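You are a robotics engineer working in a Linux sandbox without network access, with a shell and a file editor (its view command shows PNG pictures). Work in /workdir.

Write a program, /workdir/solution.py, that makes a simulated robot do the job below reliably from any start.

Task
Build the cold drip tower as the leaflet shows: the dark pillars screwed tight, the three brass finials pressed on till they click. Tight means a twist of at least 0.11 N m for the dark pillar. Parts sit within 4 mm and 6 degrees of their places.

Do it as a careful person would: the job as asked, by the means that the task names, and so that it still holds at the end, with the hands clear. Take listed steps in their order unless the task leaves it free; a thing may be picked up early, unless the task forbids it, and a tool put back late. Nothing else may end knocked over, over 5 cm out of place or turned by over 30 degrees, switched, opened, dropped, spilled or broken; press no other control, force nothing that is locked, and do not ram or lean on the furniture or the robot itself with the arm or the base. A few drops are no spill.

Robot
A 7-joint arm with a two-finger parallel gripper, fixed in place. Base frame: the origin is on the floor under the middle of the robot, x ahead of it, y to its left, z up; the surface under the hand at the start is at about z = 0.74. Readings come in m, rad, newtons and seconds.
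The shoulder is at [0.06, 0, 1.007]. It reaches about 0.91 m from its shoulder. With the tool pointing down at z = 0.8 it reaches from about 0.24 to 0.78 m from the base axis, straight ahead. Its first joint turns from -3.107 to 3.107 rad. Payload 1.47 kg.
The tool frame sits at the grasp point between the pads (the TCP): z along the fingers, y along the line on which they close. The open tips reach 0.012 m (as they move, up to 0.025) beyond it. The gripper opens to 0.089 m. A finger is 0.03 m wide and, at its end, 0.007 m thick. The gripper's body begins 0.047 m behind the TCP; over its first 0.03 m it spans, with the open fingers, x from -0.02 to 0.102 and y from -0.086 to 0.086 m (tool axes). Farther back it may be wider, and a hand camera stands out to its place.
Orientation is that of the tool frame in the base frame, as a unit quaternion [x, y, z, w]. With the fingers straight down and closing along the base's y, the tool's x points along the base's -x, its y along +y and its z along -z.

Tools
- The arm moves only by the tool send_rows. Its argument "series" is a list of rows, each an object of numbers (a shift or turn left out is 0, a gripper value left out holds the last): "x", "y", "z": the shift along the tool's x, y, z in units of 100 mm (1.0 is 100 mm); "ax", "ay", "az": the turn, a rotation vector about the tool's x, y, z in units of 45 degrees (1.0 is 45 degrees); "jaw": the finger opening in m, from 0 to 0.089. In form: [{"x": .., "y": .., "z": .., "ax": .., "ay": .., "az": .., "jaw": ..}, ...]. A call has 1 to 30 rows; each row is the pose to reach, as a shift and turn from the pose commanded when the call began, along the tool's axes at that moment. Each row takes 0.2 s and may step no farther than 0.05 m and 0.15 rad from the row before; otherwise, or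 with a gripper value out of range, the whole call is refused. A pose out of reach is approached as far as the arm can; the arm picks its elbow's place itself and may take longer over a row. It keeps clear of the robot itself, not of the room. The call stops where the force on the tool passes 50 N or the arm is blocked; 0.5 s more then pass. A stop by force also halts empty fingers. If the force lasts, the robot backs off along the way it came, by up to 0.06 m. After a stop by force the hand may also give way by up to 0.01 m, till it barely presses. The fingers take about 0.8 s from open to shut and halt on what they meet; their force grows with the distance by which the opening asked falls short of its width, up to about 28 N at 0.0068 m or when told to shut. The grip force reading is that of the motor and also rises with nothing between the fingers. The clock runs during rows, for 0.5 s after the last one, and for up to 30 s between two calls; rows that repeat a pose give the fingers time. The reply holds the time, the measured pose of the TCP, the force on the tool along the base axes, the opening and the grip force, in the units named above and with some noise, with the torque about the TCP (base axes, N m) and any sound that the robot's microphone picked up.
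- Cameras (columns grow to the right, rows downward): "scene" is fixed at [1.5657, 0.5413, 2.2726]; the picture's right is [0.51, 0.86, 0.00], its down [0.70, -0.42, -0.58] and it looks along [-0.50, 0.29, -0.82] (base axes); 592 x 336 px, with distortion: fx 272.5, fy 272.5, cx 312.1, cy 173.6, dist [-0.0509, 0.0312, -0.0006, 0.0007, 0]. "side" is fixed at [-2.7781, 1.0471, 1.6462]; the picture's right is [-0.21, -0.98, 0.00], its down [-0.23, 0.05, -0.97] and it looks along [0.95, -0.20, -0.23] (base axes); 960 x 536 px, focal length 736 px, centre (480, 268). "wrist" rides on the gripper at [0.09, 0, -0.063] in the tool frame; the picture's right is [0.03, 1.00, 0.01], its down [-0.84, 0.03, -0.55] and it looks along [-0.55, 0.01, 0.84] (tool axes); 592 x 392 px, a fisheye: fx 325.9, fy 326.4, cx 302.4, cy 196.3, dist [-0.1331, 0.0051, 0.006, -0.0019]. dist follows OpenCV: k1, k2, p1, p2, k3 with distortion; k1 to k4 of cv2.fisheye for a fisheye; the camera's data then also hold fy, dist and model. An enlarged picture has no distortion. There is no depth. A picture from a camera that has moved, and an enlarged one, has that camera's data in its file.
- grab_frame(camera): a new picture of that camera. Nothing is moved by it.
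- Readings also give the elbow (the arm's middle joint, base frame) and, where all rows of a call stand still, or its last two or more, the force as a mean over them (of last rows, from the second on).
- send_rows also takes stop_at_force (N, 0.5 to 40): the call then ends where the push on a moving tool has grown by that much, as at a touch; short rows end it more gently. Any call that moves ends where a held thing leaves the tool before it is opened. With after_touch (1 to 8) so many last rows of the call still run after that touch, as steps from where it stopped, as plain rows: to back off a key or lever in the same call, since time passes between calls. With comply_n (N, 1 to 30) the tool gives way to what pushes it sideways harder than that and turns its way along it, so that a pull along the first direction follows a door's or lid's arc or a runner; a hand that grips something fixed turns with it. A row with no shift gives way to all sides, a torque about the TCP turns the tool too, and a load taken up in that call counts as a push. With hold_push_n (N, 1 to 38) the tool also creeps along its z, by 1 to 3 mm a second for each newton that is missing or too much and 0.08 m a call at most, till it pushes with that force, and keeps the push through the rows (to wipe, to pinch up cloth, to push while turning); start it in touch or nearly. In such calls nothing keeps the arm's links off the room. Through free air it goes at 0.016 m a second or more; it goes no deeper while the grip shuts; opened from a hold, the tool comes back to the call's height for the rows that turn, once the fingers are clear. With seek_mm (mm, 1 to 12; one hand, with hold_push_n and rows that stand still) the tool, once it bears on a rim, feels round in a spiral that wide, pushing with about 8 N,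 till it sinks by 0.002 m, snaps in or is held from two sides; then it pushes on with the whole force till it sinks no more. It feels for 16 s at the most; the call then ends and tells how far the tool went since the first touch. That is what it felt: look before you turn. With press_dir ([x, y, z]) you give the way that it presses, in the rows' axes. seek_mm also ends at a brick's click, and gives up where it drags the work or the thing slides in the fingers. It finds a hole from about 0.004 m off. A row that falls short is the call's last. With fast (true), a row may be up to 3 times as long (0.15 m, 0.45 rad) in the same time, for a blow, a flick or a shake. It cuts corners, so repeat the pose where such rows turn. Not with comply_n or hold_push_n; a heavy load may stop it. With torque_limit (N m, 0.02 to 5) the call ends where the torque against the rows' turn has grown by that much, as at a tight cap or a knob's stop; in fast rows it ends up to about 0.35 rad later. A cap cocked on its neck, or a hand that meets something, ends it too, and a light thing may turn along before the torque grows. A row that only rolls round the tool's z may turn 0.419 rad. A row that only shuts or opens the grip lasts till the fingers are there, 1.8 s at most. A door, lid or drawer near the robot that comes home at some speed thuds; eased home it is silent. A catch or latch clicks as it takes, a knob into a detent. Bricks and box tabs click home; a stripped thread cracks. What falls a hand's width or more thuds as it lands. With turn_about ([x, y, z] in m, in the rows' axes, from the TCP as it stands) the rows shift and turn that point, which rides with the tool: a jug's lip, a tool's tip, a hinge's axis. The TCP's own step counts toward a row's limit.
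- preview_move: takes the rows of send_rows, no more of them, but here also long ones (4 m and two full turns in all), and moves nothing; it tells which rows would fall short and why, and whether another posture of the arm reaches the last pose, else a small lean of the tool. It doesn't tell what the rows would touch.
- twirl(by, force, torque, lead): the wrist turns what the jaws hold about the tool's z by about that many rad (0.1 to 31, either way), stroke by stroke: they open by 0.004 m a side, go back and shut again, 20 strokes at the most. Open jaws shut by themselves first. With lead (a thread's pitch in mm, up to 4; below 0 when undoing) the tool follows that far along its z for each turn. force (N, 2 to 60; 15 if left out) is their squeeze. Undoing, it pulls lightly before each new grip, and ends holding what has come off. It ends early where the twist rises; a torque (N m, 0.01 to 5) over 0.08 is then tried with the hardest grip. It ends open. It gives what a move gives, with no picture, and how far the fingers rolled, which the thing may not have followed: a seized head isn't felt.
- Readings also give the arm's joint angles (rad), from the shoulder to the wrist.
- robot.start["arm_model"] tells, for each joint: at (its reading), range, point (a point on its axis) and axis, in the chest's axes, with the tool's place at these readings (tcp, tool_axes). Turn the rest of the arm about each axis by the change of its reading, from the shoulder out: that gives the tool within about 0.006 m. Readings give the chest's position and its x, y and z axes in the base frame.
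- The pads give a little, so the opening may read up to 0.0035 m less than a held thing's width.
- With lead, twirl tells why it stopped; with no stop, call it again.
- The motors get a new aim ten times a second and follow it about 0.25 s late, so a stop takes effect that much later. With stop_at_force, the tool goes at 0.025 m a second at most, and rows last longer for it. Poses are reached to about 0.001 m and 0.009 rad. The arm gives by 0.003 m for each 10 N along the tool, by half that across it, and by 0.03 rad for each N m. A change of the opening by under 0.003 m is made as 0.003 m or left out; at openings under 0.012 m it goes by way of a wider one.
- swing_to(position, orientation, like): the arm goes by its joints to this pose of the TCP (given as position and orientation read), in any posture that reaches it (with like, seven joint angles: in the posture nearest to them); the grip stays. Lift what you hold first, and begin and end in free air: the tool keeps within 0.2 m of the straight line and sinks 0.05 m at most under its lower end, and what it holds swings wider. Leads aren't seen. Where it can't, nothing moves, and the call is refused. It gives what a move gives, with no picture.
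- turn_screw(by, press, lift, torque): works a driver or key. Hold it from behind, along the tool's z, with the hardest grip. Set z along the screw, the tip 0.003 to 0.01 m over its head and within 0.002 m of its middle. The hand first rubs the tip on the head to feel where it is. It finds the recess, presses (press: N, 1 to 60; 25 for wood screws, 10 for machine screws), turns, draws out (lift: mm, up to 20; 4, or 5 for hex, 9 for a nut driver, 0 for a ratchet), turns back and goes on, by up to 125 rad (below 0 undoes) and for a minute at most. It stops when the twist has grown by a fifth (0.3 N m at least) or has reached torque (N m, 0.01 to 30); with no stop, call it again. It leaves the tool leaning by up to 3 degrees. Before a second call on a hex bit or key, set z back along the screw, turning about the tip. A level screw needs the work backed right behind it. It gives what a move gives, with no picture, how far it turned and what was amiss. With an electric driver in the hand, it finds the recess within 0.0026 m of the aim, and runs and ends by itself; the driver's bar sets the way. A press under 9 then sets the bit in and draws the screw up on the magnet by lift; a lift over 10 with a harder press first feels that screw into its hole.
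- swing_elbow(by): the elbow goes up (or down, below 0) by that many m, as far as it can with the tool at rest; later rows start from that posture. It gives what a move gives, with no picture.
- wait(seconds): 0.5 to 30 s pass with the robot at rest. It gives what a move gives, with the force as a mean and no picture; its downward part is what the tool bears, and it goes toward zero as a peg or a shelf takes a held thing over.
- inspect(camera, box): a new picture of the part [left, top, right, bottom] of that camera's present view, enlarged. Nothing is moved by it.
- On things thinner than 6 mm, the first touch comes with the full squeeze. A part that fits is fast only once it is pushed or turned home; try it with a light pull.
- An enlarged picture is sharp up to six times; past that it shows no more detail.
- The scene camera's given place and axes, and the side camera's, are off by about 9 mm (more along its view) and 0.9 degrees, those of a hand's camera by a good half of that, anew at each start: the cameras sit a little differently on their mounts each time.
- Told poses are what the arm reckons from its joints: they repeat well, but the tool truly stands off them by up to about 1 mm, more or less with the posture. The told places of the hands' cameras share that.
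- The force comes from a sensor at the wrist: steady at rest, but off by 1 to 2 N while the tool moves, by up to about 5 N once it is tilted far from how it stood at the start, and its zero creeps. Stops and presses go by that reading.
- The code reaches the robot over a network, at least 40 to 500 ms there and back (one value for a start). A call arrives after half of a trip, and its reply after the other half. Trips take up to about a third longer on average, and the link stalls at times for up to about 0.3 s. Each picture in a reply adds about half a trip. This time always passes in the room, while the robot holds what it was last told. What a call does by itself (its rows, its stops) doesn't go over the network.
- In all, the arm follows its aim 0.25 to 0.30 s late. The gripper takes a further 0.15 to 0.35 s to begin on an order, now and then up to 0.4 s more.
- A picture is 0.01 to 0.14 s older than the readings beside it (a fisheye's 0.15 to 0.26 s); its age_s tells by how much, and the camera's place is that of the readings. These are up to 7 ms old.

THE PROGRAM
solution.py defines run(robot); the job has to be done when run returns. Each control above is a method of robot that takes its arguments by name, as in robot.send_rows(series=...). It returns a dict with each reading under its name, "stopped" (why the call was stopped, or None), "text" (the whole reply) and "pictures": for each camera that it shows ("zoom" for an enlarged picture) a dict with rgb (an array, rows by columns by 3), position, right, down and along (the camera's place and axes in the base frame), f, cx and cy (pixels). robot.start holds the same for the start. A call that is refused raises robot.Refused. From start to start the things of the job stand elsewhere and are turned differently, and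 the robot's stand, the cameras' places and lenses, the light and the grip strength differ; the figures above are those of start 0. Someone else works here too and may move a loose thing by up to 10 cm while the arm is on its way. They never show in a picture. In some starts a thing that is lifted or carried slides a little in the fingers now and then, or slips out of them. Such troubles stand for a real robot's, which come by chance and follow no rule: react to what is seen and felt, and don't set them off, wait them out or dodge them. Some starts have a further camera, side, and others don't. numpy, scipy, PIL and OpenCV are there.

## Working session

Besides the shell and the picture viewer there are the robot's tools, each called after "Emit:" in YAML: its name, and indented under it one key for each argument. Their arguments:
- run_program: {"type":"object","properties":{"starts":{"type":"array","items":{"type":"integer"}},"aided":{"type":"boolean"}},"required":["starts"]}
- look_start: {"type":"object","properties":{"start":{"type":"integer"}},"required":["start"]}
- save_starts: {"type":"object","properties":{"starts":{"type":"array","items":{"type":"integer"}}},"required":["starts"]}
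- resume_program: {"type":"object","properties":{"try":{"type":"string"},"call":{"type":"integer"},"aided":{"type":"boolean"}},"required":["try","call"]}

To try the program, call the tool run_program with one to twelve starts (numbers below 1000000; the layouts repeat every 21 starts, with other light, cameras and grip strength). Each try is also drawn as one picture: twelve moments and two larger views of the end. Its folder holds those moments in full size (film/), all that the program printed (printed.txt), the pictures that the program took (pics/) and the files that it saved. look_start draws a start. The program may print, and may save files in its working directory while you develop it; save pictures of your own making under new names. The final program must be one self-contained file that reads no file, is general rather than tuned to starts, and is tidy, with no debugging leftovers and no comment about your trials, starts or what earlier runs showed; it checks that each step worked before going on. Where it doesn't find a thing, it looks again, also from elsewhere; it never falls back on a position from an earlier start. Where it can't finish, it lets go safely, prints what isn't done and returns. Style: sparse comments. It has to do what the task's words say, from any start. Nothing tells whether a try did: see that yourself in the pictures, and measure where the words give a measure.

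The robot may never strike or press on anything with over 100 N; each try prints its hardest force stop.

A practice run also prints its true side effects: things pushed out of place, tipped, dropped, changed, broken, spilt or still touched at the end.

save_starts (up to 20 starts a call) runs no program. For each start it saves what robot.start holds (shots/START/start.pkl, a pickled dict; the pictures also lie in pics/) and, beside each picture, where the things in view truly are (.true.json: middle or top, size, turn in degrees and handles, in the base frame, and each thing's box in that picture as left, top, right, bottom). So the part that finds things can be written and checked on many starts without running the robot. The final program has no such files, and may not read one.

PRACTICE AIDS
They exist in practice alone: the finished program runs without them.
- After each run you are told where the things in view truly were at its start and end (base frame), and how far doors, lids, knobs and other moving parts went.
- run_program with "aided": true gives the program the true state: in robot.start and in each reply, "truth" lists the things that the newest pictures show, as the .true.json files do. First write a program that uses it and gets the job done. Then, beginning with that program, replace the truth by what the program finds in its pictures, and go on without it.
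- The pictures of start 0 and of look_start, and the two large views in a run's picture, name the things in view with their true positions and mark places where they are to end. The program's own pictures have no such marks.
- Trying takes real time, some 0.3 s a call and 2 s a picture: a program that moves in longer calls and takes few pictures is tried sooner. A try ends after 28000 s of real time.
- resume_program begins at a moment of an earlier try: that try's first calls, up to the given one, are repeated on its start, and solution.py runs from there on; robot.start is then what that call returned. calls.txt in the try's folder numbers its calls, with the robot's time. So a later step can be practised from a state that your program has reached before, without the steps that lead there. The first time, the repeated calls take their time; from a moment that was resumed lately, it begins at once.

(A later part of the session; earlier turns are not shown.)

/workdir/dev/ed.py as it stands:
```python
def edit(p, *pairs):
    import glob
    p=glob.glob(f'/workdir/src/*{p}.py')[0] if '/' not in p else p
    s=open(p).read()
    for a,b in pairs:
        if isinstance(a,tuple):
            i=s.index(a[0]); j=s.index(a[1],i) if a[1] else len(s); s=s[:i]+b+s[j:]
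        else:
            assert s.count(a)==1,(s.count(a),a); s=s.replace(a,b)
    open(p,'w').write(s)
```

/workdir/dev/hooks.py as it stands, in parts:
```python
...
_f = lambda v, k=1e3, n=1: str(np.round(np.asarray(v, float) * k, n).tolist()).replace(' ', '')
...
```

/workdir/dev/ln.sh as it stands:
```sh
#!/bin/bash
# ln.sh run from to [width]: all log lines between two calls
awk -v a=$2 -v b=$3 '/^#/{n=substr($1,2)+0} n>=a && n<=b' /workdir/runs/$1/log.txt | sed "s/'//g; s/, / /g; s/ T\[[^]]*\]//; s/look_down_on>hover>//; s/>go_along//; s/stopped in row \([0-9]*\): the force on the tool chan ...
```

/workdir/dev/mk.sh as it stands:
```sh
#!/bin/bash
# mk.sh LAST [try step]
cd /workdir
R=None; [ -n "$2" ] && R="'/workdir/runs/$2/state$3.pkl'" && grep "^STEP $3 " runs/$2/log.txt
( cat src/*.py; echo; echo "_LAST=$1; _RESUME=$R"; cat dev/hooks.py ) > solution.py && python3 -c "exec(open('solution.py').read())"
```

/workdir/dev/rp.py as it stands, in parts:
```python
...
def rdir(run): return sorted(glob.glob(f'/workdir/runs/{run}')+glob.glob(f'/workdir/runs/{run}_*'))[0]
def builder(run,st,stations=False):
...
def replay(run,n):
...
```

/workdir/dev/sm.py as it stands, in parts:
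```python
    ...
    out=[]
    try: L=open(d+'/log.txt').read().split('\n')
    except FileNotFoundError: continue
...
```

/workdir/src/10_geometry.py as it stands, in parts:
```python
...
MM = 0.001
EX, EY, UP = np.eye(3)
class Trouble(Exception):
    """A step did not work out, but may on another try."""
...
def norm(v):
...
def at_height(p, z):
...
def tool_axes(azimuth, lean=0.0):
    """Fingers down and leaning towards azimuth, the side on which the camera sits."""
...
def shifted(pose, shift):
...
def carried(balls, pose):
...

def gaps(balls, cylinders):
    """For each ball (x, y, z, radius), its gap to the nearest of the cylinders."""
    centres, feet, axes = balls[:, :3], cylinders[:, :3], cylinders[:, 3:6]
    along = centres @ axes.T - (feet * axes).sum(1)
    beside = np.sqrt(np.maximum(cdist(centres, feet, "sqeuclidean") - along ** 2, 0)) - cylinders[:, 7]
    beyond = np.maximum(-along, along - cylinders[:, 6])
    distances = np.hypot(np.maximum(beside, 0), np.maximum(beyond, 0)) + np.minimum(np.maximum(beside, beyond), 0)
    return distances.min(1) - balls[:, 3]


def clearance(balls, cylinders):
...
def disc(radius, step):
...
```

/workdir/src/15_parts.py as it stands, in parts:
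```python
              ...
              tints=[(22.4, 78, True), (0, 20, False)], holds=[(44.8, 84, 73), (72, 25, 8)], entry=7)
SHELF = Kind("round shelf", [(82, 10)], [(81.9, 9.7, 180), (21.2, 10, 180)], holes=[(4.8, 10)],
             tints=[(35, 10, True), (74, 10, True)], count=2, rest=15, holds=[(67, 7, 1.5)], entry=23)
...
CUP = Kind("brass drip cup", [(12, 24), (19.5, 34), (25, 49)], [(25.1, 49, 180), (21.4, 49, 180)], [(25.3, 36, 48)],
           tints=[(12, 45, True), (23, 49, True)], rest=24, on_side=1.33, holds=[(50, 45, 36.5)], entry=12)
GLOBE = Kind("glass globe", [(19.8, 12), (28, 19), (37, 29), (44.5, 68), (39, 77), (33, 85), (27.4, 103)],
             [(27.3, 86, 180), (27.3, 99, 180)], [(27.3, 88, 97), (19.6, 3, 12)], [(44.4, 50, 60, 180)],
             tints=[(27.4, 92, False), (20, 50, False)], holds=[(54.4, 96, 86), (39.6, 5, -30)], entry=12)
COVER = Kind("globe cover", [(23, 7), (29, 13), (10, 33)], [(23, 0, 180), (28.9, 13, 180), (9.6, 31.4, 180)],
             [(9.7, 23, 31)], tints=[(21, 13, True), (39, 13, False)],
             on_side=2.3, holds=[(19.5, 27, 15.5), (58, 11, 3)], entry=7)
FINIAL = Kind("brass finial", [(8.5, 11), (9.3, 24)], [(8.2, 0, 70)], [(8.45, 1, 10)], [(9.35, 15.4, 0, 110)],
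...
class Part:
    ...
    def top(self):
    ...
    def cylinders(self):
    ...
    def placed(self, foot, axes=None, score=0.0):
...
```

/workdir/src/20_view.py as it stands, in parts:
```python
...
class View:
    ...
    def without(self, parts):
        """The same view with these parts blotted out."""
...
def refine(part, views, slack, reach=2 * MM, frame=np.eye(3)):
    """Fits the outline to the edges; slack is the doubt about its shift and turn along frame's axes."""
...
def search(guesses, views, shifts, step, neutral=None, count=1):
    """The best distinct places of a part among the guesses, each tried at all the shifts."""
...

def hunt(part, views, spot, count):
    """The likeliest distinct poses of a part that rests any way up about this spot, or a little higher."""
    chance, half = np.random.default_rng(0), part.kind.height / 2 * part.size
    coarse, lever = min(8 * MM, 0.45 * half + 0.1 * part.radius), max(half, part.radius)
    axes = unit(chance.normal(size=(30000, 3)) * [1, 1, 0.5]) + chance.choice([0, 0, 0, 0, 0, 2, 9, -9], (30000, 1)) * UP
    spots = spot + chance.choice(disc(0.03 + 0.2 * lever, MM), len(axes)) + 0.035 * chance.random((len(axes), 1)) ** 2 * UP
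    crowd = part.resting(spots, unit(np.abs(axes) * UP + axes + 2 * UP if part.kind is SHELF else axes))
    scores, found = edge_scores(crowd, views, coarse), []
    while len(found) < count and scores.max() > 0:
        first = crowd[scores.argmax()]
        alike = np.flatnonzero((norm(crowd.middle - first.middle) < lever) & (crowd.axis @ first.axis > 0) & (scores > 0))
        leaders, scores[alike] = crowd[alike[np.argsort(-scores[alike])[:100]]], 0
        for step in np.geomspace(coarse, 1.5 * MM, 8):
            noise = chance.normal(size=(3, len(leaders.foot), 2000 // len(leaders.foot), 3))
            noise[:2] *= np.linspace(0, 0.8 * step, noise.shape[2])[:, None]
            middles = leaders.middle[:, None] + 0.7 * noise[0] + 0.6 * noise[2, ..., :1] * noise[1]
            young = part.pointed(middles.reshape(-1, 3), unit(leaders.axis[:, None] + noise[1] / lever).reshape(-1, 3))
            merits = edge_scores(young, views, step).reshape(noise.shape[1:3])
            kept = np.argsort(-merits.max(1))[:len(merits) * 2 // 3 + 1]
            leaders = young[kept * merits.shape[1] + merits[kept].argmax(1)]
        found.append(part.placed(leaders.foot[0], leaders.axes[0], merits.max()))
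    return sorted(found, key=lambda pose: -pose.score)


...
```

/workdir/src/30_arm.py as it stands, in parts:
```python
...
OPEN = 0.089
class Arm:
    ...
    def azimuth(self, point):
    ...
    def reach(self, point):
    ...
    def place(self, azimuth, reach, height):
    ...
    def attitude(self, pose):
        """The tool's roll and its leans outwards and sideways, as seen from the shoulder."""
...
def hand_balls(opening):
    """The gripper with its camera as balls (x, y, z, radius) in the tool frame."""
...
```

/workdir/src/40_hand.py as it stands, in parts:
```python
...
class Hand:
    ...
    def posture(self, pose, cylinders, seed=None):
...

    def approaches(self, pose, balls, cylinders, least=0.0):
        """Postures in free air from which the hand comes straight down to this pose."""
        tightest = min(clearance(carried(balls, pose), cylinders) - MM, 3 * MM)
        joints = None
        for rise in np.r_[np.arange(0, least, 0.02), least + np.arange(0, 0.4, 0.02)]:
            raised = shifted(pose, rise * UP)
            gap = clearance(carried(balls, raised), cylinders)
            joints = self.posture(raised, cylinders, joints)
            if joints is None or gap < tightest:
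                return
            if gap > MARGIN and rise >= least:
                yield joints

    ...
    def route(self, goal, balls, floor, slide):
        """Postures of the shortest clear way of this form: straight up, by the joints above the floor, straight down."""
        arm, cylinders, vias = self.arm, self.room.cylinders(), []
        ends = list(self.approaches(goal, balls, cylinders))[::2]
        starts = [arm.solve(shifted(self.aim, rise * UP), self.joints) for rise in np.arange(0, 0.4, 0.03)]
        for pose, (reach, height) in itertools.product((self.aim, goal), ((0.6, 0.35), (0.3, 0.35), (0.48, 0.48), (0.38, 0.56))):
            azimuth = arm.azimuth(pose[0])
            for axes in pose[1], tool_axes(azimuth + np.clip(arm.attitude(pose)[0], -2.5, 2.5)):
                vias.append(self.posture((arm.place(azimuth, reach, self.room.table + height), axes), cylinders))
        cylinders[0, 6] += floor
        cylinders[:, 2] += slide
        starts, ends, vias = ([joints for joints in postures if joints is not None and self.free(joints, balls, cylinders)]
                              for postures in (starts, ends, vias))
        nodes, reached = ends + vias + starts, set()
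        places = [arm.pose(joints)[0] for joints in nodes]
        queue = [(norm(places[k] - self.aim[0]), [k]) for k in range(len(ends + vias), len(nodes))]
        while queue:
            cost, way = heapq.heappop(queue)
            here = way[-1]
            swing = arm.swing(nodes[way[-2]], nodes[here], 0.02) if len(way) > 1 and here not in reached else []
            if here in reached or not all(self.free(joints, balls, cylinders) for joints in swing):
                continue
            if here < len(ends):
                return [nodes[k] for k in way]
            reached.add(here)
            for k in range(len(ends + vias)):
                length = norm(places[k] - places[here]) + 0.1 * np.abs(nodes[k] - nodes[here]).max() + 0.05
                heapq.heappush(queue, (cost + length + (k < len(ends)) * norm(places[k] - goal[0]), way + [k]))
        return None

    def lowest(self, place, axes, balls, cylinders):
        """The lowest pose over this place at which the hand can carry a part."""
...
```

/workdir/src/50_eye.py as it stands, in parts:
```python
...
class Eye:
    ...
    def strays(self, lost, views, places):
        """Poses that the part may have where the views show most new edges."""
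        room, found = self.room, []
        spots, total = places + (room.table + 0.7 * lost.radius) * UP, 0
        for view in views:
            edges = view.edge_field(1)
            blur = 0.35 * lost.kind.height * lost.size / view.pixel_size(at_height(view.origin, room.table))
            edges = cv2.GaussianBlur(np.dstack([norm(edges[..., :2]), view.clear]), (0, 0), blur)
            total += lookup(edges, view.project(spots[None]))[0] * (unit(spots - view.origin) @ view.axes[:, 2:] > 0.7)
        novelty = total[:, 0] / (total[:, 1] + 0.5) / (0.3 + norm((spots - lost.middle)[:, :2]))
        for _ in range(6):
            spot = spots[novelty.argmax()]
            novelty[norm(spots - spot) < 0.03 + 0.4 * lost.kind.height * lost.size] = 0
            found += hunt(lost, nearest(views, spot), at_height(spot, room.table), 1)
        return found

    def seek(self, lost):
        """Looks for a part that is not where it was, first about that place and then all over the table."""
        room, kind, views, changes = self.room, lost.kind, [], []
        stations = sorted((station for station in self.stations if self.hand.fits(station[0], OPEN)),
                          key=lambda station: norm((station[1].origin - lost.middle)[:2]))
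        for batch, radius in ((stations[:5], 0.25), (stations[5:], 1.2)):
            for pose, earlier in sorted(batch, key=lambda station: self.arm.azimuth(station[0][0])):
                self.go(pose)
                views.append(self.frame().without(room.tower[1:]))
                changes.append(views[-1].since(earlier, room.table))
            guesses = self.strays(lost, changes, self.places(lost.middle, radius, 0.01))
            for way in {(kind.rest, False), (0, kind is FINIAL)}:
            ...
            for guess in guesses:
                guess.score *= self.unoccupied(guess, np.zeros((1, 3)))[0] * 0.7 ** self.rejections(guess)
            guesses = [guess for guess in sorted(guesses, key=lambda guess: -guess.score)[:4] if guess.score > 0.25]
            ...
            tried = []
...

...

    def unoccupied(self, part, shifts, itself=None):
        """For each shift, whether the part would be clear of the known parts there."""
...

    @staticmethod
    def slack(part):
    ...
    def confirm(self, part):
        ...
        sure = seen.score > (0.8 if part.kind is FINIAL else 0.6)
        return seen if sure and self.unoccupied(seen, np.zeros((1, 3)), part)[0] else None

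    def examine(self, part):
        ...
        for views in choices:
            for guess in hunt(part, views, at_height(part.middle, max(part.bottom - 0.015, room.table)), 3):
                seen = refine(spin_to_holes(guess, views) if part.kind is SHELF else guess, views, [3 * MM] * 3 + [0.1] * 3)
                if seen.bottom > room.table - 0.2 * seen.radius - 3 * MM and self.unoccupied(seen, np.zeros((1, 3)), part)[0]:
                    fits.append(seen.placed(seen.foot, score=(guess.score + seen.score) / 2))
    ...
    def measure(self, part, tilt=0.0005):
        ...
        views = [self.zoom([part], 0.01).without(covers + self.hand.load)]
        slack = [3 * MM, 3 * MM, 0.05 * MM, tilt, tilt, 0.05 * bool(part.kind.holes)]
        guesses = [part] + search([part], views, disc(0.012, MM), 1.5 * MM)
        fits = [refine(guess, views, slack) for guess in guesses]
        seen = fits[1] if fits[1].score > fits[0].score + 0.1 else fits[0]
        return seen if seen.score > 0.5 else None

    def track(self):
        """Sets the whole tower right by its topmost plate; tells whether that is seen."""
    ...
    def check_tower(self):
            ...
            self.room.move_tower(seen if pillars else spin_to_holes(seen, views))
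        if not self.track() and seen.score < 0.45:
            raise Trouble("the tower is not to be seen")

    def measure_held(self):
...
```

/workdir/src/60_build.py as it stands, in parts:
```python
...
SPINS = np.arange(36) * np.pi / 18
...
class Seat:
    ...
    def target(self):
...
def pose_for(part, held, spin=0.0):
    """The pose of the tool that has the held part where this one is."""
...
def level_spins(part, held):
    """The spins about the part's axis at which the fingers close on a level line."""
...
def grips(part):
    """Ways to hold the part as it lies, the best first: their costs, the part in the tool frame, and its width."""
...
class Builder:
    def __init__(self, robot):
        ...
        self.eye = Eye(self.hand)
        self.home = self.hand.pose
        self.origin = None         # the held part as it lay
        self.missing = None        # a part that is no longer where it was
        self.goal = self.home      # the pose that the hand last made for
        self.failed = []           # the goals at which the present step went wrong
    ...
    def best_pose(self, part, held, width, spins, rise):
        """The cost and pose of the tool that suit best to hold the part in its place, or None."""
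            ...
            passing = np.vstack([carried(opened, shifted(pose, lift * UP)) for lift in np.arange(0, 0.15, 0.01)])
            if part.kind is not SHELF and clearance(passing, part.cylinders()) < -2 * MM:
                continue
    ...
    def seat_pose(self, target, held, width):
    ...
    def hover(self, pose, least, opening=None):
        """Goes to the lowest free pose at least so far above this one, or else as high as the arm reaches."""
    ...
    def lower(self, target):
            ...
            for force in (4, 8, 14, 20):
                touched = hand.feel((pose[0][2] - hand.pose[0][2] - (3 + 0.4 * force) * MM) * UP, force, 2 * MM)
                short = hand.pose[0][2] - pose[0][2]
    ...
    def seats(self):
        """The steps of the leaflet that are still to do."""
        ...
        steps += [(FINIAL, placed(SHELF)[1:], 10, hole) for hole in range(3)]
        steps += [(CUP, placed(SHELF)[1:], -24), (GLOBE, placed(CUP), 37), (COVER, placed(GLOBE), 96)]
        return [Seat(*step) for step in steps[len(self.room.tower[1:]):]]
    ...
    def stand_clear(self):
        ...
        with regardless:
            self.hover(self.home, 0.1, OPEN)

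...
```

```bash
                    p = pickle.load(open(os.path.dirname(_RESUME) + '/' + name, 'rb')); pickle.dump(p, open(name, 'wb')); p['rgb'] = cv2.imdecode(p['rgb'], 1)
                    eye.stations.append((pose, View(p, eye.mount))); eye.stations[-1][1].file = name
"""),
("_al = Builder.aligned","""_grasp = Builder.grasp
def _grasped(s, p, pose, w):
    h = p.seen_from(pose); lean = angle_between(pose[1][:, 2], -UP); pitch = np.arctan2(h.axis[0], -h.axis[2])
    if lean > 0.2 or p.lying and p.kind is not FINIAL: _say('  grasp', _R.n, _short(p), f'lean {lean:.2f} pitch {pitch:.2f} w {w*1e3:.0f}')
    return _grasp(s, p, pose, w)
Builder.grasp = _grasped
_note = Hand.note
def _noted(s, r):
    try: _note(s, r)
    except Trouble:
        p = s.load[0]; _say('  SLIP', _R.n, _short(p), f'h {(p.bottom - s.room.table)*1e3:.0f} d {norm((p.foot - s.room.tower[0].foot)[:2])*1e3:.0f} w {s.opening*1e3:.0f}'); raise
Hand.note = _noted
_al = Builder.aligned"""))
edit('/workdir/dev/sm.py',("('seek','TROUBLE',","('examine','grasp','SLIP','DROP','TROUBLE',"))
edit('/workdir/dev/rp.py',("    return b\ndef replay","""    room.homes=[_U(p) for p in st.get('homes',[])]
    for pose,name in st.get('stations',[]) if stations else []:
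        p=pickle.load(open(rdir(run)+'/'+name,'rb')); p['rgb']=cv2.imdecode(p['rgb'],1); eye.stations.append((pose,View(p,eye.mount)))
    return b\ndef replay"""),("def builder(run,st):","def builder(run,st,stations=False):"))
E
python3 /tmp/e.py; dev/mk.sh 20; cat > dev/t_exam.py <<'E'
exec(open('/workdir/dev/rp.py').read())
ims=[]
for r in sys.argv[1:]:
    r,_,ks=r.partition(':')
    C=pickle.load(open(rdir(r)+'/cases.pkl','rb'))
    for k,c in enumerate(C):
        if ks and str(k) not in ks.split(','): continue
        ns=[n for n in range(c['close'][0]+1,c['close'][1]+1) if os.path.exists(rdir(r)+f'/p{n:04d}.pkl')]
        if len(ns)<2: continue
        B=[replay(r,n) for n in ns]; views=[b.v for b in B]; b=B[0]; t=c['truth']; q=list(views)
        b.eye.go=lambda p:bool(q); b.eye.zoom=lambda *a:q.pop()
        base=b.room.tower[0]; kind=KINDS[c['kind']]
        part=Part(kind,base.size,at_height(t['centre'],b.room.table)+[0.01,-0.012,0]); t0=time.time()
        g=b.eye.examine(part); t1=time.time()
        if not g: print(r,k,c['kind'],None); continue
        h={CARAFE:28,TUBE:134,BASKET:159,GLOBE:299,COVER:395,CUP:262,FINIAL:286,DARK:18,SHELF:136,PALE:146}[kind]
        target=Part(kind, base.size, base.pillar_places(h)[0] if kind in (DARK, PALE, FINIAL) else base.at(h))
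        d=b.plan_grip(g,target); p=d or b.plan_grip(g); s=''
        if p: H=g.seen_from(p[0]); s=f"{'direct' if d else 'indirect'} lean {angle_between(p[0][1][:,2],-UP):.2f} pitch {np.arctan2(H.axis[0],-H.axis[2]):.2f} w {p[1]*1e3:.0f} foot {_f(H.foot,1e3,0)}"
        print(r,k,c['kind'],round(g.score,2),'err',_f(g.middle-t['centre'],1e3,0),'tilt',int(np.degrees(g.tilt)),t['tilt'],f'{t1-t0:.0f}s {time.time()-t1:.1f}s',s)
        ims.append(draw(views[len(views)//2],[g]))
mont(ims,'/tmp/a.png',7,270)
E
python3 dev/t_exam.py 023_start15:0,3,6,7,8,9 024_start2:0,1,2,3,4,5,10 024_start30:0,1,2,4,6 024_start9:0,1,2,3,4,6,7,8
```

```text
023_start15 0 globe cover 0.88 err [0.0,0.0,-0.0] tilt 1 0 4s 0.0s direct lean 0.03 pitch 0.00 w 21 foot [-0.0,-0.0,42.0]
023_start15 3 round shelf 0.92 err [-0.0,-0.0,-1.0] tilt 17 18 2s 0.1s direct lean 0.31 pitch -0.00 w 72 foot [-0.0,-52.0,19.0]
023_start15 6 dark pillar 0.91 err [0.0,0.0,-1.0] tilt 76 77 4s 0.3s direct lean 0.00 pitch 1.34 w 23 foot [-73.0,-0.0,28.0]
023_start15 7 round shelf None
023_start15 8 pale pillar 0.79 err [1.0,0.0,-0.0] tilt 90 90 4s 0.1s direct lean 0.15 pitch 1.44 w 23 foot [-124.0,-0.0,34.0]
023_start15 9 dark pillar 0.89 err [1.0,0.0,1.0] tilt 90 90 4s 0.1s 
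024_start2 0 glass tube 0.79 err [0.0,-0.0,1.0] tilt 78 79 4s 0.0s direct lean 0.00 pitch 1.38 w 57 foot [-72.0,0.0,22.0]
024_start2 1 coffee basket 0.83 err [-0.0,-2.0,0.0] tilt 84 86 4s 0.1s direct lean 0.00 pitch 1.47 w 57 foot [-78.0,-0.0,14.0]
024_start2 2 glass globe None
024_start2 3 globe cover 0.92 err [0.0,0.0,1.0] tilt 0 0 4s 0.1s direct lean 0.01 pitch 0.00 w 20 foot [-0.0,0.0,42.0]
024_start2 4 brass drip cup None
024_start2 5 brass finial None
024_start2 10 round shelf 0.93 err [10.0,7.0,1.0] tilt 7 7 3s 0.0s direct lean 0.13 pitch -0.00 w 68 foot [0.0,49.0,21.0]
024_start30 0 glass carafe 0.65 err [-1.0,-1.0,-0.0] tilt 105 105 4s 0.3s direct lean 0.15 pitch 1.69 w 42 foot [-83.0,0.0,1.0]
024_start30 1 coffee basket 0.82 err [-1.0,-0.0,-2.0] tilt 87 86 4s 0.1s 
024_start30 2 glass globe None
024_start30 4 brass finial 0.97 err [-0.0,-1.0,-2.0] tilt 85 86 7s 0.0s 
024_start30 6 pale pillar 0.86 err [-1.0,-0.0,-1.0] tilt 90 90 4s 0.1s direct lean 0.00 pitch 1.58 w 20 foot [-108.0,-0.0,16.0]
024_start9 0 glass carafe 0.75 err [-1.0,-1.0,2.0] tilt 82 82 4s 0.2s direct lean 0.00 pitch 1.44 w 41 foot [-85.0,-0.0,20.0]
024_start9 1 glass tube 0.8 err [-1.0,-0.0,2.0] tilt 89 90 4s 0.1s direct lean 0.00 pitch 1.57 w 52 foot [-67.0,-0.0,8.0]
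024_start9 2 coffee basket 0.82 err [-1.0,0.0,1.0] tilt 85 86 4s 0.2s direct lean 0.00 pitch -1.49 w 52 foot [72.0,0.0,13.0]
024_start9 3 glass globe 0.64 err [-1.0,-1.0,2.0] tilt 95 96 4s 0.1s 
024_start9 4 globe cover 0.79 err [-2.0,-0.0,2.0] tilt 50 50 4s 0.1s direct lean 0.00 pitch 0.89 w 18 foot [-24.0,-0.0,37.0]
024_start9 6 brass finial 0.94 err [-1.0,-1.0,2.0] tilt 86 86 7s 0.0s 
024_start9 7 dark pillar 0.89 err [-2.0,1.0,2.0] tilt 90 90 4s 0.1s 
024_start9 8 round shelf None
```

```bash
cd /workdir && cat > /tmp/e.py <<'E'
exec(open('/workdir/dev/ed.py').read())
edit('/workdir/dev/t_exam.py',("        if not g: print(r,k,c['kind'],None); continue","""        if not g:
            F=hunt(part,views,at_height(part.middle,b.room.table),3); print(r,k,c['kind'],None,[(round(float(f.score),2),_f(f.middle-t['centre'],1e3,0),int(1e3*(f.bottom-b.room.table)),bool(b.eye.unoccupied(f,np.zeros((1,3)))[0])) for f in F]); continue"""),
("        if p: H","""        if not p:
            for cost,held,w in grips(g)[:2]:
                for sp in level_spins(g,held):
                    pose=pose_for(g,held,sp); cy=b.room.cylinders(); G=[clearance(carried(hand_balls(w+0.014),pose),c[None]) for c in cy]
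                    if pose[1][2,2]<0: s+=f"\\n    {np.argmin(G)}/{len(b.room.fixtures)} {min(G)*1e3:.1f} {_f(cy[np.argmin(G)][6:],1e3,0)} roll {b.hand.arm.attitude(pose)[0]:.1f} reach {b.hand.arm.reach(pose[0]):.2f} bottom {1e3*(g.bottom-b.room.table):.1f}"
        if p: H"""))
E
python3 /tmp/e.py; python3 dev/t_exam.py 023_start15:7,9 024_start2:2,5 024_start30:1,2,4 024_start9:3,6,7,8
```

```text
023_start15 7 round shelf None [(0.87, '[-0.0,1.0,-2.0]', 0, False)]
023_start15 9 dark pillar 0.89 err [1.0,0.0,1.0] tilt 90 90 4s 0.1s 
    45/51 -10.3 [177.0,11.0] roll 1.2 reach 0.48 bottom 1.7
    45/51 -25.2 [177.0,11.0] roll 1.2 reach 0.48 bottom 1.7
024_start2 2 glass globe None [(0.29, '[9.0,1.0,6.0]', -8, True), (0.25, '[8.0,-3.0,1.0]', -11, True), (0.24, '[16.0,-1.0,-6.0]', -16, True)]
024_start2 5 brass finial None [(0.07, '[-34.0,-19.0,44.0]', 43, True), (0.05, '[-30.0,0.0,37.0]', 34, True), (0.05, '[-34.0,-2.0,22.0]', 21, True)]
024_start30 1 coffee basket 0.82 err [-1.0,-0.0,-2.0] tilt 87 86 4s 0.1s 
    54/34 -20.8 [101.0,10.0] roll -1.0 reach 0.59 bottom -2.4
    54/34 -20.6 [101.0,10.0] roll -1.0 reach 0.59 bottom -2.4
024_start30 2 glass globe None [(0.39, '[-2.0,1.0,-1.0]', -5, True), (0.32, '[-0.0,-1.0,-3.0]', -14, True), (0.32, '[-3.0,0.0,2.0]', -1, True)]
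024_start30 4 brass finial 0.97 err [-0.0,-1.0,-2.0] tilt 85 86 7s 0.0s 
    38/37 -5.4 [9.0,76.0] roll -2.8 reach 0.33 bottom -0.7
    38/37 -5.0 [9.0,76.0] roll -2.8 reach 0.33 bottom -0.7
024_start9 3 glass globe 0.64 err [-1.0,-1.0,2.0] tilt 95 96 4s 0.1s 
    41/41 -16.7 [56.0,26.0] roll -2.1 reach 0.47 bottom -4.8
    41/41 -15.5 [56.0,26.0] roll -2.1 reach 0.47 bottom -4.8
024_start9 6 brass finial 0.94 err [-1.0,-1.0,2.0] tilt 86 86 7s 0.0s 
    45/44 -7.4 [9.0,76.0] roll -2.8 reach 0.33 bottom -1.5
    39/44 -6.5 [79.0,33.0] roll -2.8 reach 0.33 bottom -1.5
024_start9 7 dark pillar 0.89 err [-2.0,1.0,2.0] tilt 90 90 4s 0.1s 
    41/45 -30.5 [56.0,26.0] roll -1.8 reach 0.54 bottom -1.6
    41/45 -28.9 [56.0,26.0] roll -1.8 reach 0.54 bottom -1.6
024_start9 8 round shelf None [(0.9, '[-2.0,-1.0,0.0]', 10, False)]
```

```bash
cd /workdir && cat > /tmp/e.py <<'E'
exec(open('/workdir/dev/ed.py').read())
edit('view',('def hunt(part, views, spot, count):','def hunt(part, views, spot, spread, count):'),
("spots = spot + chance.choice(disc(0.03 + 0.2 * lever, MM), len(axes)) + 0.035 * chance.random((len(axes), 1)) ** 2 * UP",
 "spots = spot + spread * (chance.choice(disc(1, 0.02), len(axes)) + (chance.random((len(axes), 1)) ** 2 - 0.1) * UP)"))
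edit('eye',("at_height(spot, room.table), 1)","at_height(spot, room.table), 0.04, 1)"),
("""            for guess in hunt(part, views, at_height(part.middle, max(part.bottom - 0.015, room.table)), 3):
""","""            guesses = hunt(part, views, at_height(part.middle, max(part.bottom - 0.012, room.table)), 0.04, 2)
            for guess in guesses[:1]:
                guesses += hunt(part, views, at_height(guess.middle, max(guess.bottom, room.table) - 3 * MM), 0.014, 2)
            for guess in guesses:
"""),
("and self.unoccupied(seen, np.zeros((1, 3)), part)[0]:","and not self.is_other(seen, part):"),
("sure and self.unoccupied(seen, np.zeros((1, 3)), part)[0] else","sure and not self.is_other(seen, part) else"),
("guess.score *= self.unoccupied(guess, np.zeros((1, 3)))[0] * 0.7","guess.score *= (not self.is_other(guess, lost)) * 0.7"),
(("    def unoccupied","    @staticmethod"),'''    def unoccupied(self, part, shifts):
        """For each shift, whether the part would be clear of the known parts there."""
        free = np.ones(len(shifts), bool)
        for other in self.room.loose + self.room.tower:
            near = np.flatnonzero(norm(part.middle + shifts - other.middle) < 0.2)
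            balls = np.c_[part.middle + shifts[near], np.full(len(near), 0.65 * part.radius)]
            free[near] &= gaps(balls, other.cylinders()) > 0
        return free

    def is_other(self, seen, part):
        """Whether what was taken for the part is another one that is known."""
        inside = (clearance(np.r_[seen.middle, 2 * MM], other.cylinders()) < 0 for other in self.room.loose if other is not part)
        return any(inside) or any(norm(other.middle - seen.middle) < 0.012 for other in self.room.tower)

'''))
E
python3 /tmp/e.py; python3 dev/t_exam.py 023_start15:7 024_start2:2,5 024_start30:0,2 024_start9:3,4,8 | grep -v '^   '; dev/mk.sh 20
```

```text
023_start15 7 round shelf 0.9 err [0.0,1.0,-1.0] tilt 24 25 4s 0.0s direct lean 0.43 pitch 0.00 w 72 foot [-0.0,52.0,19.0]
024_start2 2 glass globe 0.61 err [1.0,-0.0,1.0] tilt 89 90 6s 0.1s direct lean 0.00 pitch 1.57 w 56 foot [-103.0,0.0,8.0]Traceback (most recent call last):
  File "/workdir/dev/t_exam.py", line 16, in <module>
    F=hunt(part,views,at_height(part.middle,b.room.table),3); print(r,k,c['kind'],None,[(round(float(f.score),2),_f(f.middle-t['centre'],1e3,0),int(1e3*(f.bottom-b.room.table)),bool(b.eye.unoccupied(f,np.zeros((1,3)))[0])) for f in F]); continue
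TypeError: hunt() missing 1 required positional argument: 'count'
```

Emit:
run_program:
  starts: [3,9]
  aided: true

```text
start 3: the program ran to its end; ended at 1559 s after 711 calls; force stops 0; side effects: the hand isn't clear of drip lid; picture: runs/025_start3/film.png
truly, at the start (base frame, m): tower base middle [0.601, 0.195, 0.768], turned -63.0 degrees; glass carafe middle [0.488, -0.093, 0.799], turned -4.0 degrees; round shelf middle [0.304, 0.271, 0.77], turned -87.0 degrees; round shelf middle [0.476, 0.362, 0.77], turned -7.0 degrees; glass tube middle [0.357, 0.091, 0.795], turned -173.0 degrees; coffee basket middle [0.485, 0.112, 0.787], turned 30.0 degrees; pale pillar middle [0.723, 0.031, 0.852], turned -143.0 degrees; pale pillar middle [0.74, -0.003, 0.852], turned 57.0 degrees; pale pillar middle [0.807, -0.063, 0.852], turned -152.0 degrees; brass drip cup middle [0.82, -0.137, 0.802], turned -23.0 degrees; glass globe middle [0.093, 0.408, 0.805], turned 148.0 degrees; globe cover middle [0.249, 0.524, 0.767], turned 25.0 degrees; dark pillar middle [0.658, 0.01, 0.836], turned -87.0 degrees; dark pillar middle [0.699, -0.04, 0.836], turned -19.0 degrees; dark pillar middle [0.74, -0.09, 0.836], turned -122.0 degrees; brass finial middle [0.179, 0.394, 0.759], turned -60.0 degrees
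truly, at the end (base frame, m): tower base middle [0.6, 0.195, 0.768], turned -62.0 degrees; glass carafe middle [0.6, 0.195, 0.829], turned 36.0 degrees; round shelf middle [0.6, 0.194, 0.901], turned -62.0 degrees; round shelf middle [0.6, 0.194, 1.052], turned -62.0 degrees; glass tube middle [0.6, 0.194, 0.94], turned -173.0 degrees; coffee basket middle [0.599, 0.194, 0.959], turned 170.0 degrees; pale pillar middle [0.539, 0.233, 0.988], turned -53.0 degrees; pale pillar middle [0.597, 0.123, 0.988], turned 66.0 degrees; pale pillar middle [0.663, 0.227, 0.988], turned -122.0 degrees; brass drip cup middle [0.599, 0.195, 1.048], turned -6.0 degrees; glass globe middle [0.599, 0.195, 1.117], turned 77.0 degrees; globe cover middle [0.211, 0.458, 0.767], turned 38.0 degrees; dark pillar middle [0.663, 0.228, 0.845], turned -58.0 degrees; dark pillar middle [0.54, 0.233, 0.845], turned -32.0 degrees; dark pillar middle [0.597, 0.124, 0.845], turned -125.0 degrees; brass finial middle [0.597, 0.123, 1.071], turned -108.0 degrees
Stopped: the tower is not to be seen. Not done: globe cover.

start 9: the program ran to its end; ended at 1434 s after 681 calls; force stops 0; side effects: none; picture: runs/025_start9/film.png
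truly, at the start (base frame, m): tower base middle [0.564, -0.13, 0.749], turned -166.0 degrees; glass carafe middle [0.276, 0.372, 0.775], turned 47.0 degrees; round shelf middle [0.349, 0.17, 0.751], turned 9.0 degrees; round shelf middle [0.56, 0.19, 0.746], turned -46.0 degrees; glass tube middle [0.356, -0.168, 0.772], turned -10.0 degrees; coffee basket middle [0.418, -0.434, 0.765], turned 13.0 degrees; pale pillar middle [0.659, -0.256, 0.821], turned -174.0 degrees; pale pillar middle [0.657, -0.311, 0.821], turned -153.0 degrees; pale pillar middle [0.642, -0.377, 0.821], turned -168.0 degrees; brass drip cup middle [0.623, -0.444, 0.778], turned -68.0 degrees; glass globe middle [0.425, -0.251, 0.78], turned 45.0 degrees; globe cover middle [0.463, 0.428, 0.748], turned -108.0 degrees; dark pillar middle [0.62, -0.256, 0.807], turned 172.0 degrees; dark pillar middle [0.612, -0.311, 0.807], turned -175.0 degrees; dark pillar middle [0.605, -0.366, 0.807], turned 177.0 degrees; brass finial middle [0.286, 0.251, 0.741], turned 69.0 degrees
truly, at the end (base frame, m): tower base middle [0.564, -0.13, 0.749], turned -166.0 degrees; glass carafe middle [0.564, -0.13, 0.801], turned -33.0 degrees; round shelf middle [0.564, -0.131, 0.864], turned -46.0 degrees; round shelf middle [0.564, -0.131, 0.994], turned -46.0 degrees; glass tube middle [0.564, -0.132, 0.897], turned 0.0 degrees; coffee basket middle [0.565, -0.132, 0.913], turned 58.0 degrees; pale pillar middle [0.505, -0.114, 0.938], turned -114.0 degrees; pale pillar middle [0.579, -0.191, 0.938], turned -143.0 degrees; pale pillar middle [0.608, -0.088, 0.938], turned -128.0 degrees; brass drip cup middle [0.624, -0.448, 0.778], turned 179.0 degrees; glass globe middle [0.425, -0.251, 0.78], turned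 45.0 degrees; globe cover middle [0.463, 0.428, 0.748], turned -108.0 degrees; dark pillar middle [0.608, -0.088, 0.815], turned -9.0 degrees; dark pillar middle [0.505, -0.113, 0.815], turned 39.0 degrees; dark pillar middle [0.579, -0.19, 0.815], turned 25.0 degrees; brass finial middle [0.608, -0.088, 1.01], turned 157.0 degrees
Stopped: the place of the brass drip cup is out of reach. Not done: brass drip cup, glass globe, globe cover.
```

```bash
cd /workdir && python3 dev/sm.py 025
```

```text
025_start3 s1.0816 stock s1.0829 |1dar m70bas:T0.98/3.0 4.4 tw18.5 tw0.7! |2dar 4.4 tw18.5 tw0.7! |3dar 4.0 tw18.5 tw0.7! |4car -0.1 |5she -0.7 |6tub -0.6 |7bas -0.6 |8pal <grasp 229 pale lean 0.30 pitch 0.30 w 23> 0.4 |9pal -0.3 |10pal 0.1 m289pal:T0.95/2.5 |11she -0.9 |12fin m332she:T0.82/2.5 3.2 snap@20 |13fin m361she:T0.88/4.0 2.1 snap@20 |14fin <grasp 383 finial lean 0.30 pitch 1.80 w 21> 3.5 snap@20 |15cup cNone <examine 431 cup (0.63, '[819.0,-135.0,800.0]', 0) -> (0.66, '[820.0,-137.0,802.0]', 1)> <grasp 431 cup lean 0.28 pitch 0.30 w 54> 0.4 |16glo m463she:T0.56/1.0 -0.9 |17cov <grasp 475 cover lean 0.30 pitch 0.30 w 21> m485she:T0.59/0.3 -2.4 -2.4 -2.6 -2.7 <TROUBLE 493 the globe cover does not go into its place> m498she:F0.46/0.0 -2.6 -2.7 -2.6 -2.9 <TROUBLE 509 the globe cover does not go into its place> m514she:F0.45/0.0 m518glo:T0.81/3.1 -3.0 -3.2 -3.3 -3.4 <TROUBLE 525 the globe cover does not go into its place> -0.5 m541she:F0.41/0.0 <grasp 545 cover lean 0.30 pitch 0.30 w 21> -3.1 -3.1 -3.1 -3.0 <TROUBLE 563 the globe cover does not go into its place> m568she:F0.47/0.0 m571she:T0.59/0.4 -2.6 -2.6 -2.8 -2.5 <TROUBLE 579 the globe cover does not go into its place> m584she:F0.44/0.0 -2.9 -3.1 -3.2 -3.6 <TROUBLE 597 the globe cover does not go into its place>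 -0.1 m614she:F0.42/0.0 <TROUBLE 614 the tower is not to be seen> m619she:F0.47/0.0 <grasp 623 cover lean 0.30 pitch 0.30 w 21> -2.3 -2.3 -2.7 -2.8 <TROUBLE 642 the globe cover does not go into its place> m647she:F0.43/0.0 -2.9 -2.9 -3.2 -3.2 <TROUBLE 658 the globe cover does not go into its place> 0.1 m674she:F0.45/0.0 <grasp 678 cover lean 0.60 pitch 0.60 w 21> m689glo:F0.57/0.0 -3.2 -3.3 -3.6 -3.8 <TROUBLE 698 the globe cover does not go into its place> m703she:F0.45/0.0 <TROUBLE 703 the tower is not to be seen> -0.0 <TROUBLE 711 there is no room for the hand> <END 711> 

025_start9 s0.9302 stock s0.9319 |1dar 2.7 tw15.0! |2dar 2.7 tw15.2! |3dar 2.7 tw15.2! |4car 0.1 |5she 0.0 |6tub -0.2 |7bas -0.5 |8pal -0.1 |9pal -0.1 |10pal -0.1 |11she -0.3 |12fin 1.4 snap@28 |13fin 0.4 snap@20 |14fin 0.5 snap@28 |15cup 0.5 <TROUBLE 437 the brass drip cup had to be laid anew> 0.6 <TROUBLE 459 the brass drip cup had to be laid anew> 6.6 0.9 <TROUBLE 483 the brass drip cup had to be laid anew> <TROUBLE 500 the brass drip cup slipped from the fingers> <SLIP 500 cup h 53 d 320 w 35> <examine 525 cup (0.65, '[622.0,-445.0,777.0]', 0) -> (0.92, '[621.0,-447.0,778.0]', 1)> 0.5 <TROUBLE 544 the brass drip cup had to be laid anew> 0.4 <TROUBLE 568 the brass drip cup had to be laid anew> 0.7 <TROUBLE 591 the brass drip cup had to be laid anew> 0.5 <TROUBLE 614 the brass drip cup had to be laid anew> 0.2 <TROUBLE 637 the brass drip cup had to be laid anew> 6.6 6.2 -0.7 -4.8 h663:0.93/3.1 <TROUBLE 663 the brass drip cup does not go into its place> <TROUBLE 669 the place of the brass drip cup is out of reach> 4.9 4.3 <END 681> 
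```

```bash
cd /workdir && dev/ln.sh 025_start3 483 494 230; cat > /tmp/t.py <<'E'
exec(open('/workdir/dev/rp.py').read())
b=builder('025_start9',15); t=b.seats()[0].target(); part=[p for p in b.room.loose if p.kind is CUP][0]
for cost,held,w in grips(part)[:5]:
    tk=b.best_pose(part,held,w,SPINS,0.05); cy=b.room.cylinders()
    print(round(cost,2),_f(held.foot),tk and tk[0],b.seat_pose(t,held,w), max(clearance(carried(hand_balls(w+0.014),pose_for(t,held,s)),cy) for s in SPINS), clearance(t.balls(),cy),[round(1e3*clearance(t.placed(t.foot+k*0.02*UP).balls(),cy),1) for k in range(5)])
E
python3 /tmp/t.py
```

```text
#483 1159s put>bring>hover>travel 29  p[595.1,192.3,1257.0] F[0.1,-0.1,-0.9] w20.8 q[0.6,0.3,-0.4,0.9,0.1,1.6,-0.1] 
  held 484 cover 0.97 foot moved [-0.3,0.3,-0.1] turned [0.0,0.006,-0.0]
  measure 485 shelf True 0.59 [598.6,194.1,1046.1] moved [-0.2,-0.3,-0.0] axis [0.0,-0.0] spin 28.6
  measure 486 globe True 0.91 [599.5,194.1,1060.2] moved [-0.1,-0.0,0.0] axis [-0.0,-0.0] spin -70.0
#487 1163s put>lower>settle 9 {5} p[595.6,192.6,1221.0] F[0.3,-0.1,-0.9] w20.8 q[0.6,0.2,-0.3,1.2,0.1,1.5,-0.1] 
#488 1166s put>lower>feel 10 {4} p[595.5,193.0,1207.2] F[0.2,-0.1,2.5] w20.8 q[0.6,0.2,-0.3,1.2,0.1,1.4,-0.0] 
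  lowered 488 False [0.2,0.1,-2.4] F [0.2,-0.1,2.5]
#489 1167s put>lower>feel 3 {8} p[595.0,192.5,1207.2] F[0.6,0.0,7.4] w20.8 q[0.6,0.2,-0.3,1.3,0.1,1.4,-0.0] 
  lowered 489 False [-0.3,-0.4,-2.4] F [0.6,0.0,7.4]
#490 1169s put>lower>feel 5 {14} p[594.8,192.5,1207.0] F[0.0,0.1,14.7] w20.8 q[0.6,0.2,-0.3,1.3,0.1,1.4,-0.0] 
  lowered 490 False [-0.5,-0.4,-2.6] F [0.0,0.1,14.7]
#491 1171s put>lower>feel 6 {20} p[593.7,192.0,1206.9] F[0.6,0.6,23.3] w20.8 q[0.6,0.1,-0.3,1.3,0.1,1.4,-0.0] 
  lowered 491 False [-1.6,-0.9,-2.7] F [0.6,0.6,23.3]
#492 1173s put>lower 7  p[595.1,193.0,1231.5] F[0.1,-0.1,-0.9] w20.8 q[0.6,0.2,-0.3,1.1,0.1,1.5,-0.1] 
  held 493 cover 0.96 foot moved [0.2,0.5,0.6] turned [0.0,-0.003,-0.0]
  TROUBLE 493 the globe cover does not go into its place
#494 1174s recover>still_holding>grip 2  p[595.1,193.0,1231.3] F[0.1,-0.1,-0.8] w20.8 q[0.6,0.2,-0.3,1.1,0.1,1.5,-0.1] 
  held 495 cover 0.95 foot moved [0.0,0.1,-0.0] turned [0.0,0.001,0.0]
-0.06 [0.0,0.0,57.0] None None 0.004649704820520462 -0.009318452843392807 [np.float64(-9.3), np.float64(-11.7), np.float64(8.3), np.float64(28.3), np.float64(48.3)]
0.4 [-6.3,0.0,59.6] 0.5536624329005619 None 0.005841807681138567 -0.009318452843392807 [np.float64(-9.3), np.float64(-11.7), np.float64(8.3), np.float64(28.3), np.float64(48.3)]
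0.7 [6.3,0.0,59.6] 0.9940777386306411 None 0.005841807681138567 -0.009318452843392807 [np.float64(-9.3), np.float64(-11.7), np.float64(8.3), np.float64(28.3), np.float64(48.3)]
0.89 [-12.4,0.0,59.2] 0.6229414988245642 None 0.004997359700309845 -0.009318452843392807 [np.float64(-9.3), np.float64(-11.7), np.float64(8.3), np.float64(28.3), np.float64(48.3)]
1.19 [12.4,0.0,59.2] 1.0612609078399329 None 0.004997359700309845 -0.009318452843392807 [np.float64(-9.3), np.float64(-11.7), np.float64(8.3), np.float64(28.3), np.float64(48.3)]
```

```bash
cd /workdir && cat > /tmp/e.py <<'E'
exec(open('/workdir/dev/ed.py').read())
edit('hand',("cylinders, least=0.0):","cylinders):"),("np.r_[np.arange(0, least, 0.02), least + np.arange(0, 0.4, 0.02)]","np.arange(0, 0.4, 0.02)"),(" and rise >= least:",":"))
edit('build',(("            if part.kind is not SHELF and clearance(passing","        return None\n\n    def seat_pose"),'''            hindered = clearance(passing, others) < -MM or part.kind is not SHELF and clearance(passing, part.cylinders()) < -2 * MM
            approaches = hand.approaches(shifted(pose, rise * UP), np.vstack([balls, held.balls()]), others)
            if not hindered and hand.posture(pose, others) is not None and next(approaches, None) is not None:
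                return cost, pose
'''),("(3 + 0.4 * force)","(5 + 0.4 * force)"),("placed(GLOBE), 96)","placed(GLOBE), 93.5)"),
("        self.home = self.hand.pose\n",""),("self.goal = self.home      #","self.goal = self.hand.aim  #"),
("            self.hover(self.home, 0.1, OPEN)","""            azimuth = hand.arm.azimuth(hand.pose[0]) + 0.5
            self.hover((hand.arm.place(azimuth, 0.45, self.room.table), tool_axes(azimuth)), 0.45, OPEN)"""))
edit('parts',("[(23, 7), (29, 13), (10, 33)]","[(23, 8), (29, 13), (10, 33)]"),("(58, 11, 3)], entry=7","(58, 11, 3)], entry=9"))
edit('eye',("""        if not self.track() and seen.score < 0.45:
            raise Trouble("the tower is not to be seen")
""","        self.track()\n"))
E
python3 /tmp/e.py; python3 /tmp/t.py | cut -c1-80; ls runs/025_start3/v04[123]*; python3 dev/pic.py 4 450 025_start3:421 431 361 498; dev/mk.sh 20 025_start9 15
```

```text
-0.06 [0.0,0.0,57.0] None (np.float64(0.7861739331627171), (array([ 0.56185141, 
       [-0.34202014, -0.93969262,  0.        ],
       [ 0.        ,  0.        , -1.        ]]))) 0.004649704820520462 -0.00931
0.4 [-6.3,0.0,59.6] 0.5536624329005619 (np.float64(0.6431434916503816), (array([
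       [-0.33817963, -0.93969262, -0.05111085],
       [ 0.14943813,  0.        , -0.98877108]]))) 0.005841807681138567 -0.00931
0.7 [6.3,0.0,59.6] 0.9940777386306411 (np.float64(0.657672989075698), (array([ 0
       [-0.6355698 , -0.76604444,  0.09605698],
       [-0.14943813,  0.        , -0.98877108]]))) 0.005841807681138567 -0.00931
0.89 [-12.4,0.0,59.2] 0.6229414988245642 (np.float64(0.7018608607249133), (array
       [-0.32674432, -0.93969262, -0.10107386],
       [ 0.29552021,  0.        , -0.95533649]]))) 0.004997359700309845 -0.00931
1.19 [12.4,0.0,59.2] 1.0612609078399329 (np.float64(0.7342870088699768), (array(
       [-0.61407846, -0.76604444,  0.18995673],
       [-0.29552021,  0.        , -0.95533649]]))) 0.004997359700309845 -0.00931
runs/025_start3/v0423_see_cup.jpg
runs/025_start3/v0431_exam_cup.jpg
STEP 15 brass drip cup after call 416 cpu 78
```

View /tmp/a.png

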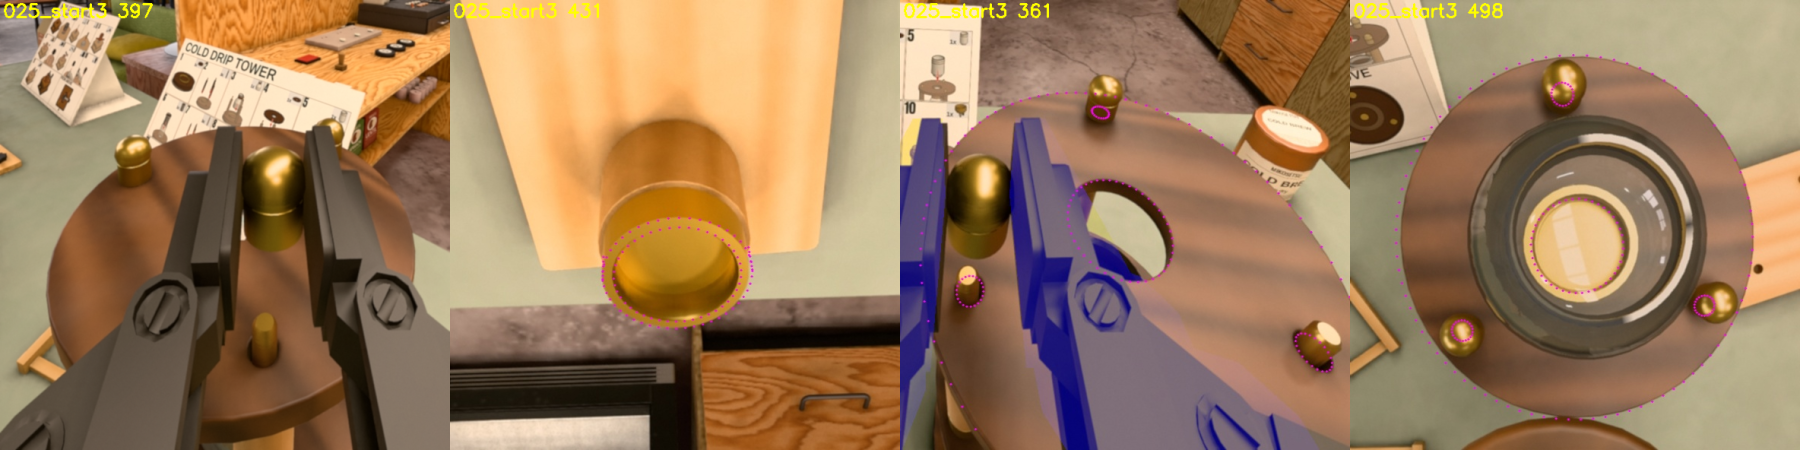

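```bash
cd /workdir && cat > /tmp/t.py <<'E'
exec(open('/workdir/dev/rp.py').read())
for r,true in (('025_start3',(0.600,0.194)),('025_start9',(0.564,-0.131))):
  for l in open(rdir(r)+'/log.txt'):
    w=l.split()
    if w[0]=='measure' and w[2]=='shelf' and 300<int(w[1])<520:
        b=replay(r,int(w[1])); part=b.room.plate
        covers = [o for o in b.room.tower if o.foot[2] > part.foot[2] + 5 * MM and o.top[2] > part.top[2]]
        v=[b.v.without(covers+b.hand.load)]; s=''
        for z in (0.05,0.3,1.5):
            f=refine(search([part], v, disc(0.012, MM), 1.5 * MM)[0],v,[3*MM,3*MM,z*MM,0.0005,0.0005,0.05]); s+=f' {f.score:.2f} {_f(f.foot-np.r_[true,part.foot[2]])}'
        print(r[-2:],w[1],b.hand.held and b.hand.held.kind.name[-5:],s)
E
python3 /tmp/t.py
```

```text
t3 314 None  0.72 [-0.1,0.1,-0.0] 0.81 [-0.4,-0.4,-0.4] 0.89 [-0.9,-0.9,-1.2]
t3 332 inial  0.83 [0.2,-2.3,-0.0] 0.82 [0.2,-2.4,-0.0] 0.82 [0.3,-1.9,0.4]
t3 361 inial  0.88 [1.7,1.7,0.0] 0.88 [1.6,1.7,0.1] 0.88 [1.6,1.7,0.3]
t3 397 inial  0.86 [-0.6,3.3,-0.0] 0.91 [-0.6,3.3,-0.1] 0.90 [-0.7,3.5,-0.5]
t3 441 p cup  0.63 [-0.6,1.1,-0.0] 0.61 [-0.5,0.8,-0.1] 0.97 [-0.2,0.5,-1.7]
t3 463 globe  0.56 [-1.2,0.4,-0.0] 0.57 [-1.1,0.1,-0.1] 0.84 [-0.9,0.1,-2.1]
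t3 485 cover  0.59 [-1.4,0.1,-0.0] 0.60 [-1.4,0.1,-0.1] 0.95 [-1.2,0.3,-2.1]
t3 498 cover  0.46 [-2.0,-0.2,-0.0] 0.46 [-2.0,-0.1,-0.1] 0.98 [-1.0,0.1,-2.7]
t3 501 cover  0.59 [-1.1,-0.1,-0.0] 0.61 [-1.1,-0.1,-0.1] 0.98 [-1.2,0.3,-1.9]
t3 514 cover  0.44 [-2.0,-0.2,-0.0] 0.45 [-2.0,-0.2,-0.0] 1.00 [-1.0,-0.0,-2.7]
t3 517 cover  0.57 [-0.8,0.3,-0.0] 0.58 [-0.8,0.1,-0.1] 0.98 [-0.5,-0.1,-2.1]
t9 314 None  0.92 [-1.3,0.7,-0.0] 0.91 [-1.4,0.6,-0.1] 0.91 [-1.4,0.5,-0.4]
t9 332 inial  0.79 [-2.2,0.4,-0.0] 0.80 [-2.2,0.3,-0.1] 0.78 [-1.8,0.1,-0.5]
t9 367 inial  0.72 [-2.0,0.4,-0.0] 0.79 [-1.4,0.6,-0.3] 0.82 [-0.8,0.5,-1.1]
t9 402 inial  0.73 [-1.9,-0.5,-0.0] 0.74 [-1.8,-0.4,-0.1] 0.78 [-1.3,0.7,-1.4]
t9 444 None  0.79 [-1.1,-0.3,-0.0] 0.94 [-1.2,-0.3,-0.3] 0.99 [-1.2,-0.5,-1.4]
t9 467 None  0.75 [-1.1,0.0,-0.0] 0.82 [-1.2,-0.0,-0.3] 0.99 [-1.3,-0.3,-1.7]
t9 491 None  0.81 [-0.8,-0.3,-0.0] 0.98 [-0.9,-0.4,-0.3] 0.99 [-0.9,-0.6,-1.3]
```

```bash
cd /workdir && cat > /tmp/e.py <<'E'
exec(open('/workdir/dev/ed.py').read())
edit('parts',("(81.9, 9.7, 180)","(81.4, 9.7, 180)"))
edit('eye',("""        slack = [3 * MM, 3 * MM, 0.05 * MM, tilt, tilt, 0.05 * bool(part.kind.holes)]
""","""        slack = [3 * MM, 3 * MM] + ([MM, tilt, tilt, 0.05] if part.kind.holes else [0, tilt, tilt, 0])
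"""),("        return seen if seen.score > 0.5 else None","        seen.foot[2] = part.foot[2]\n        return seen if seen.score > 0.5 else None"))
E
python3 /tmp/e.py; dev/mk.sh 20
```

```text
(no output)
```

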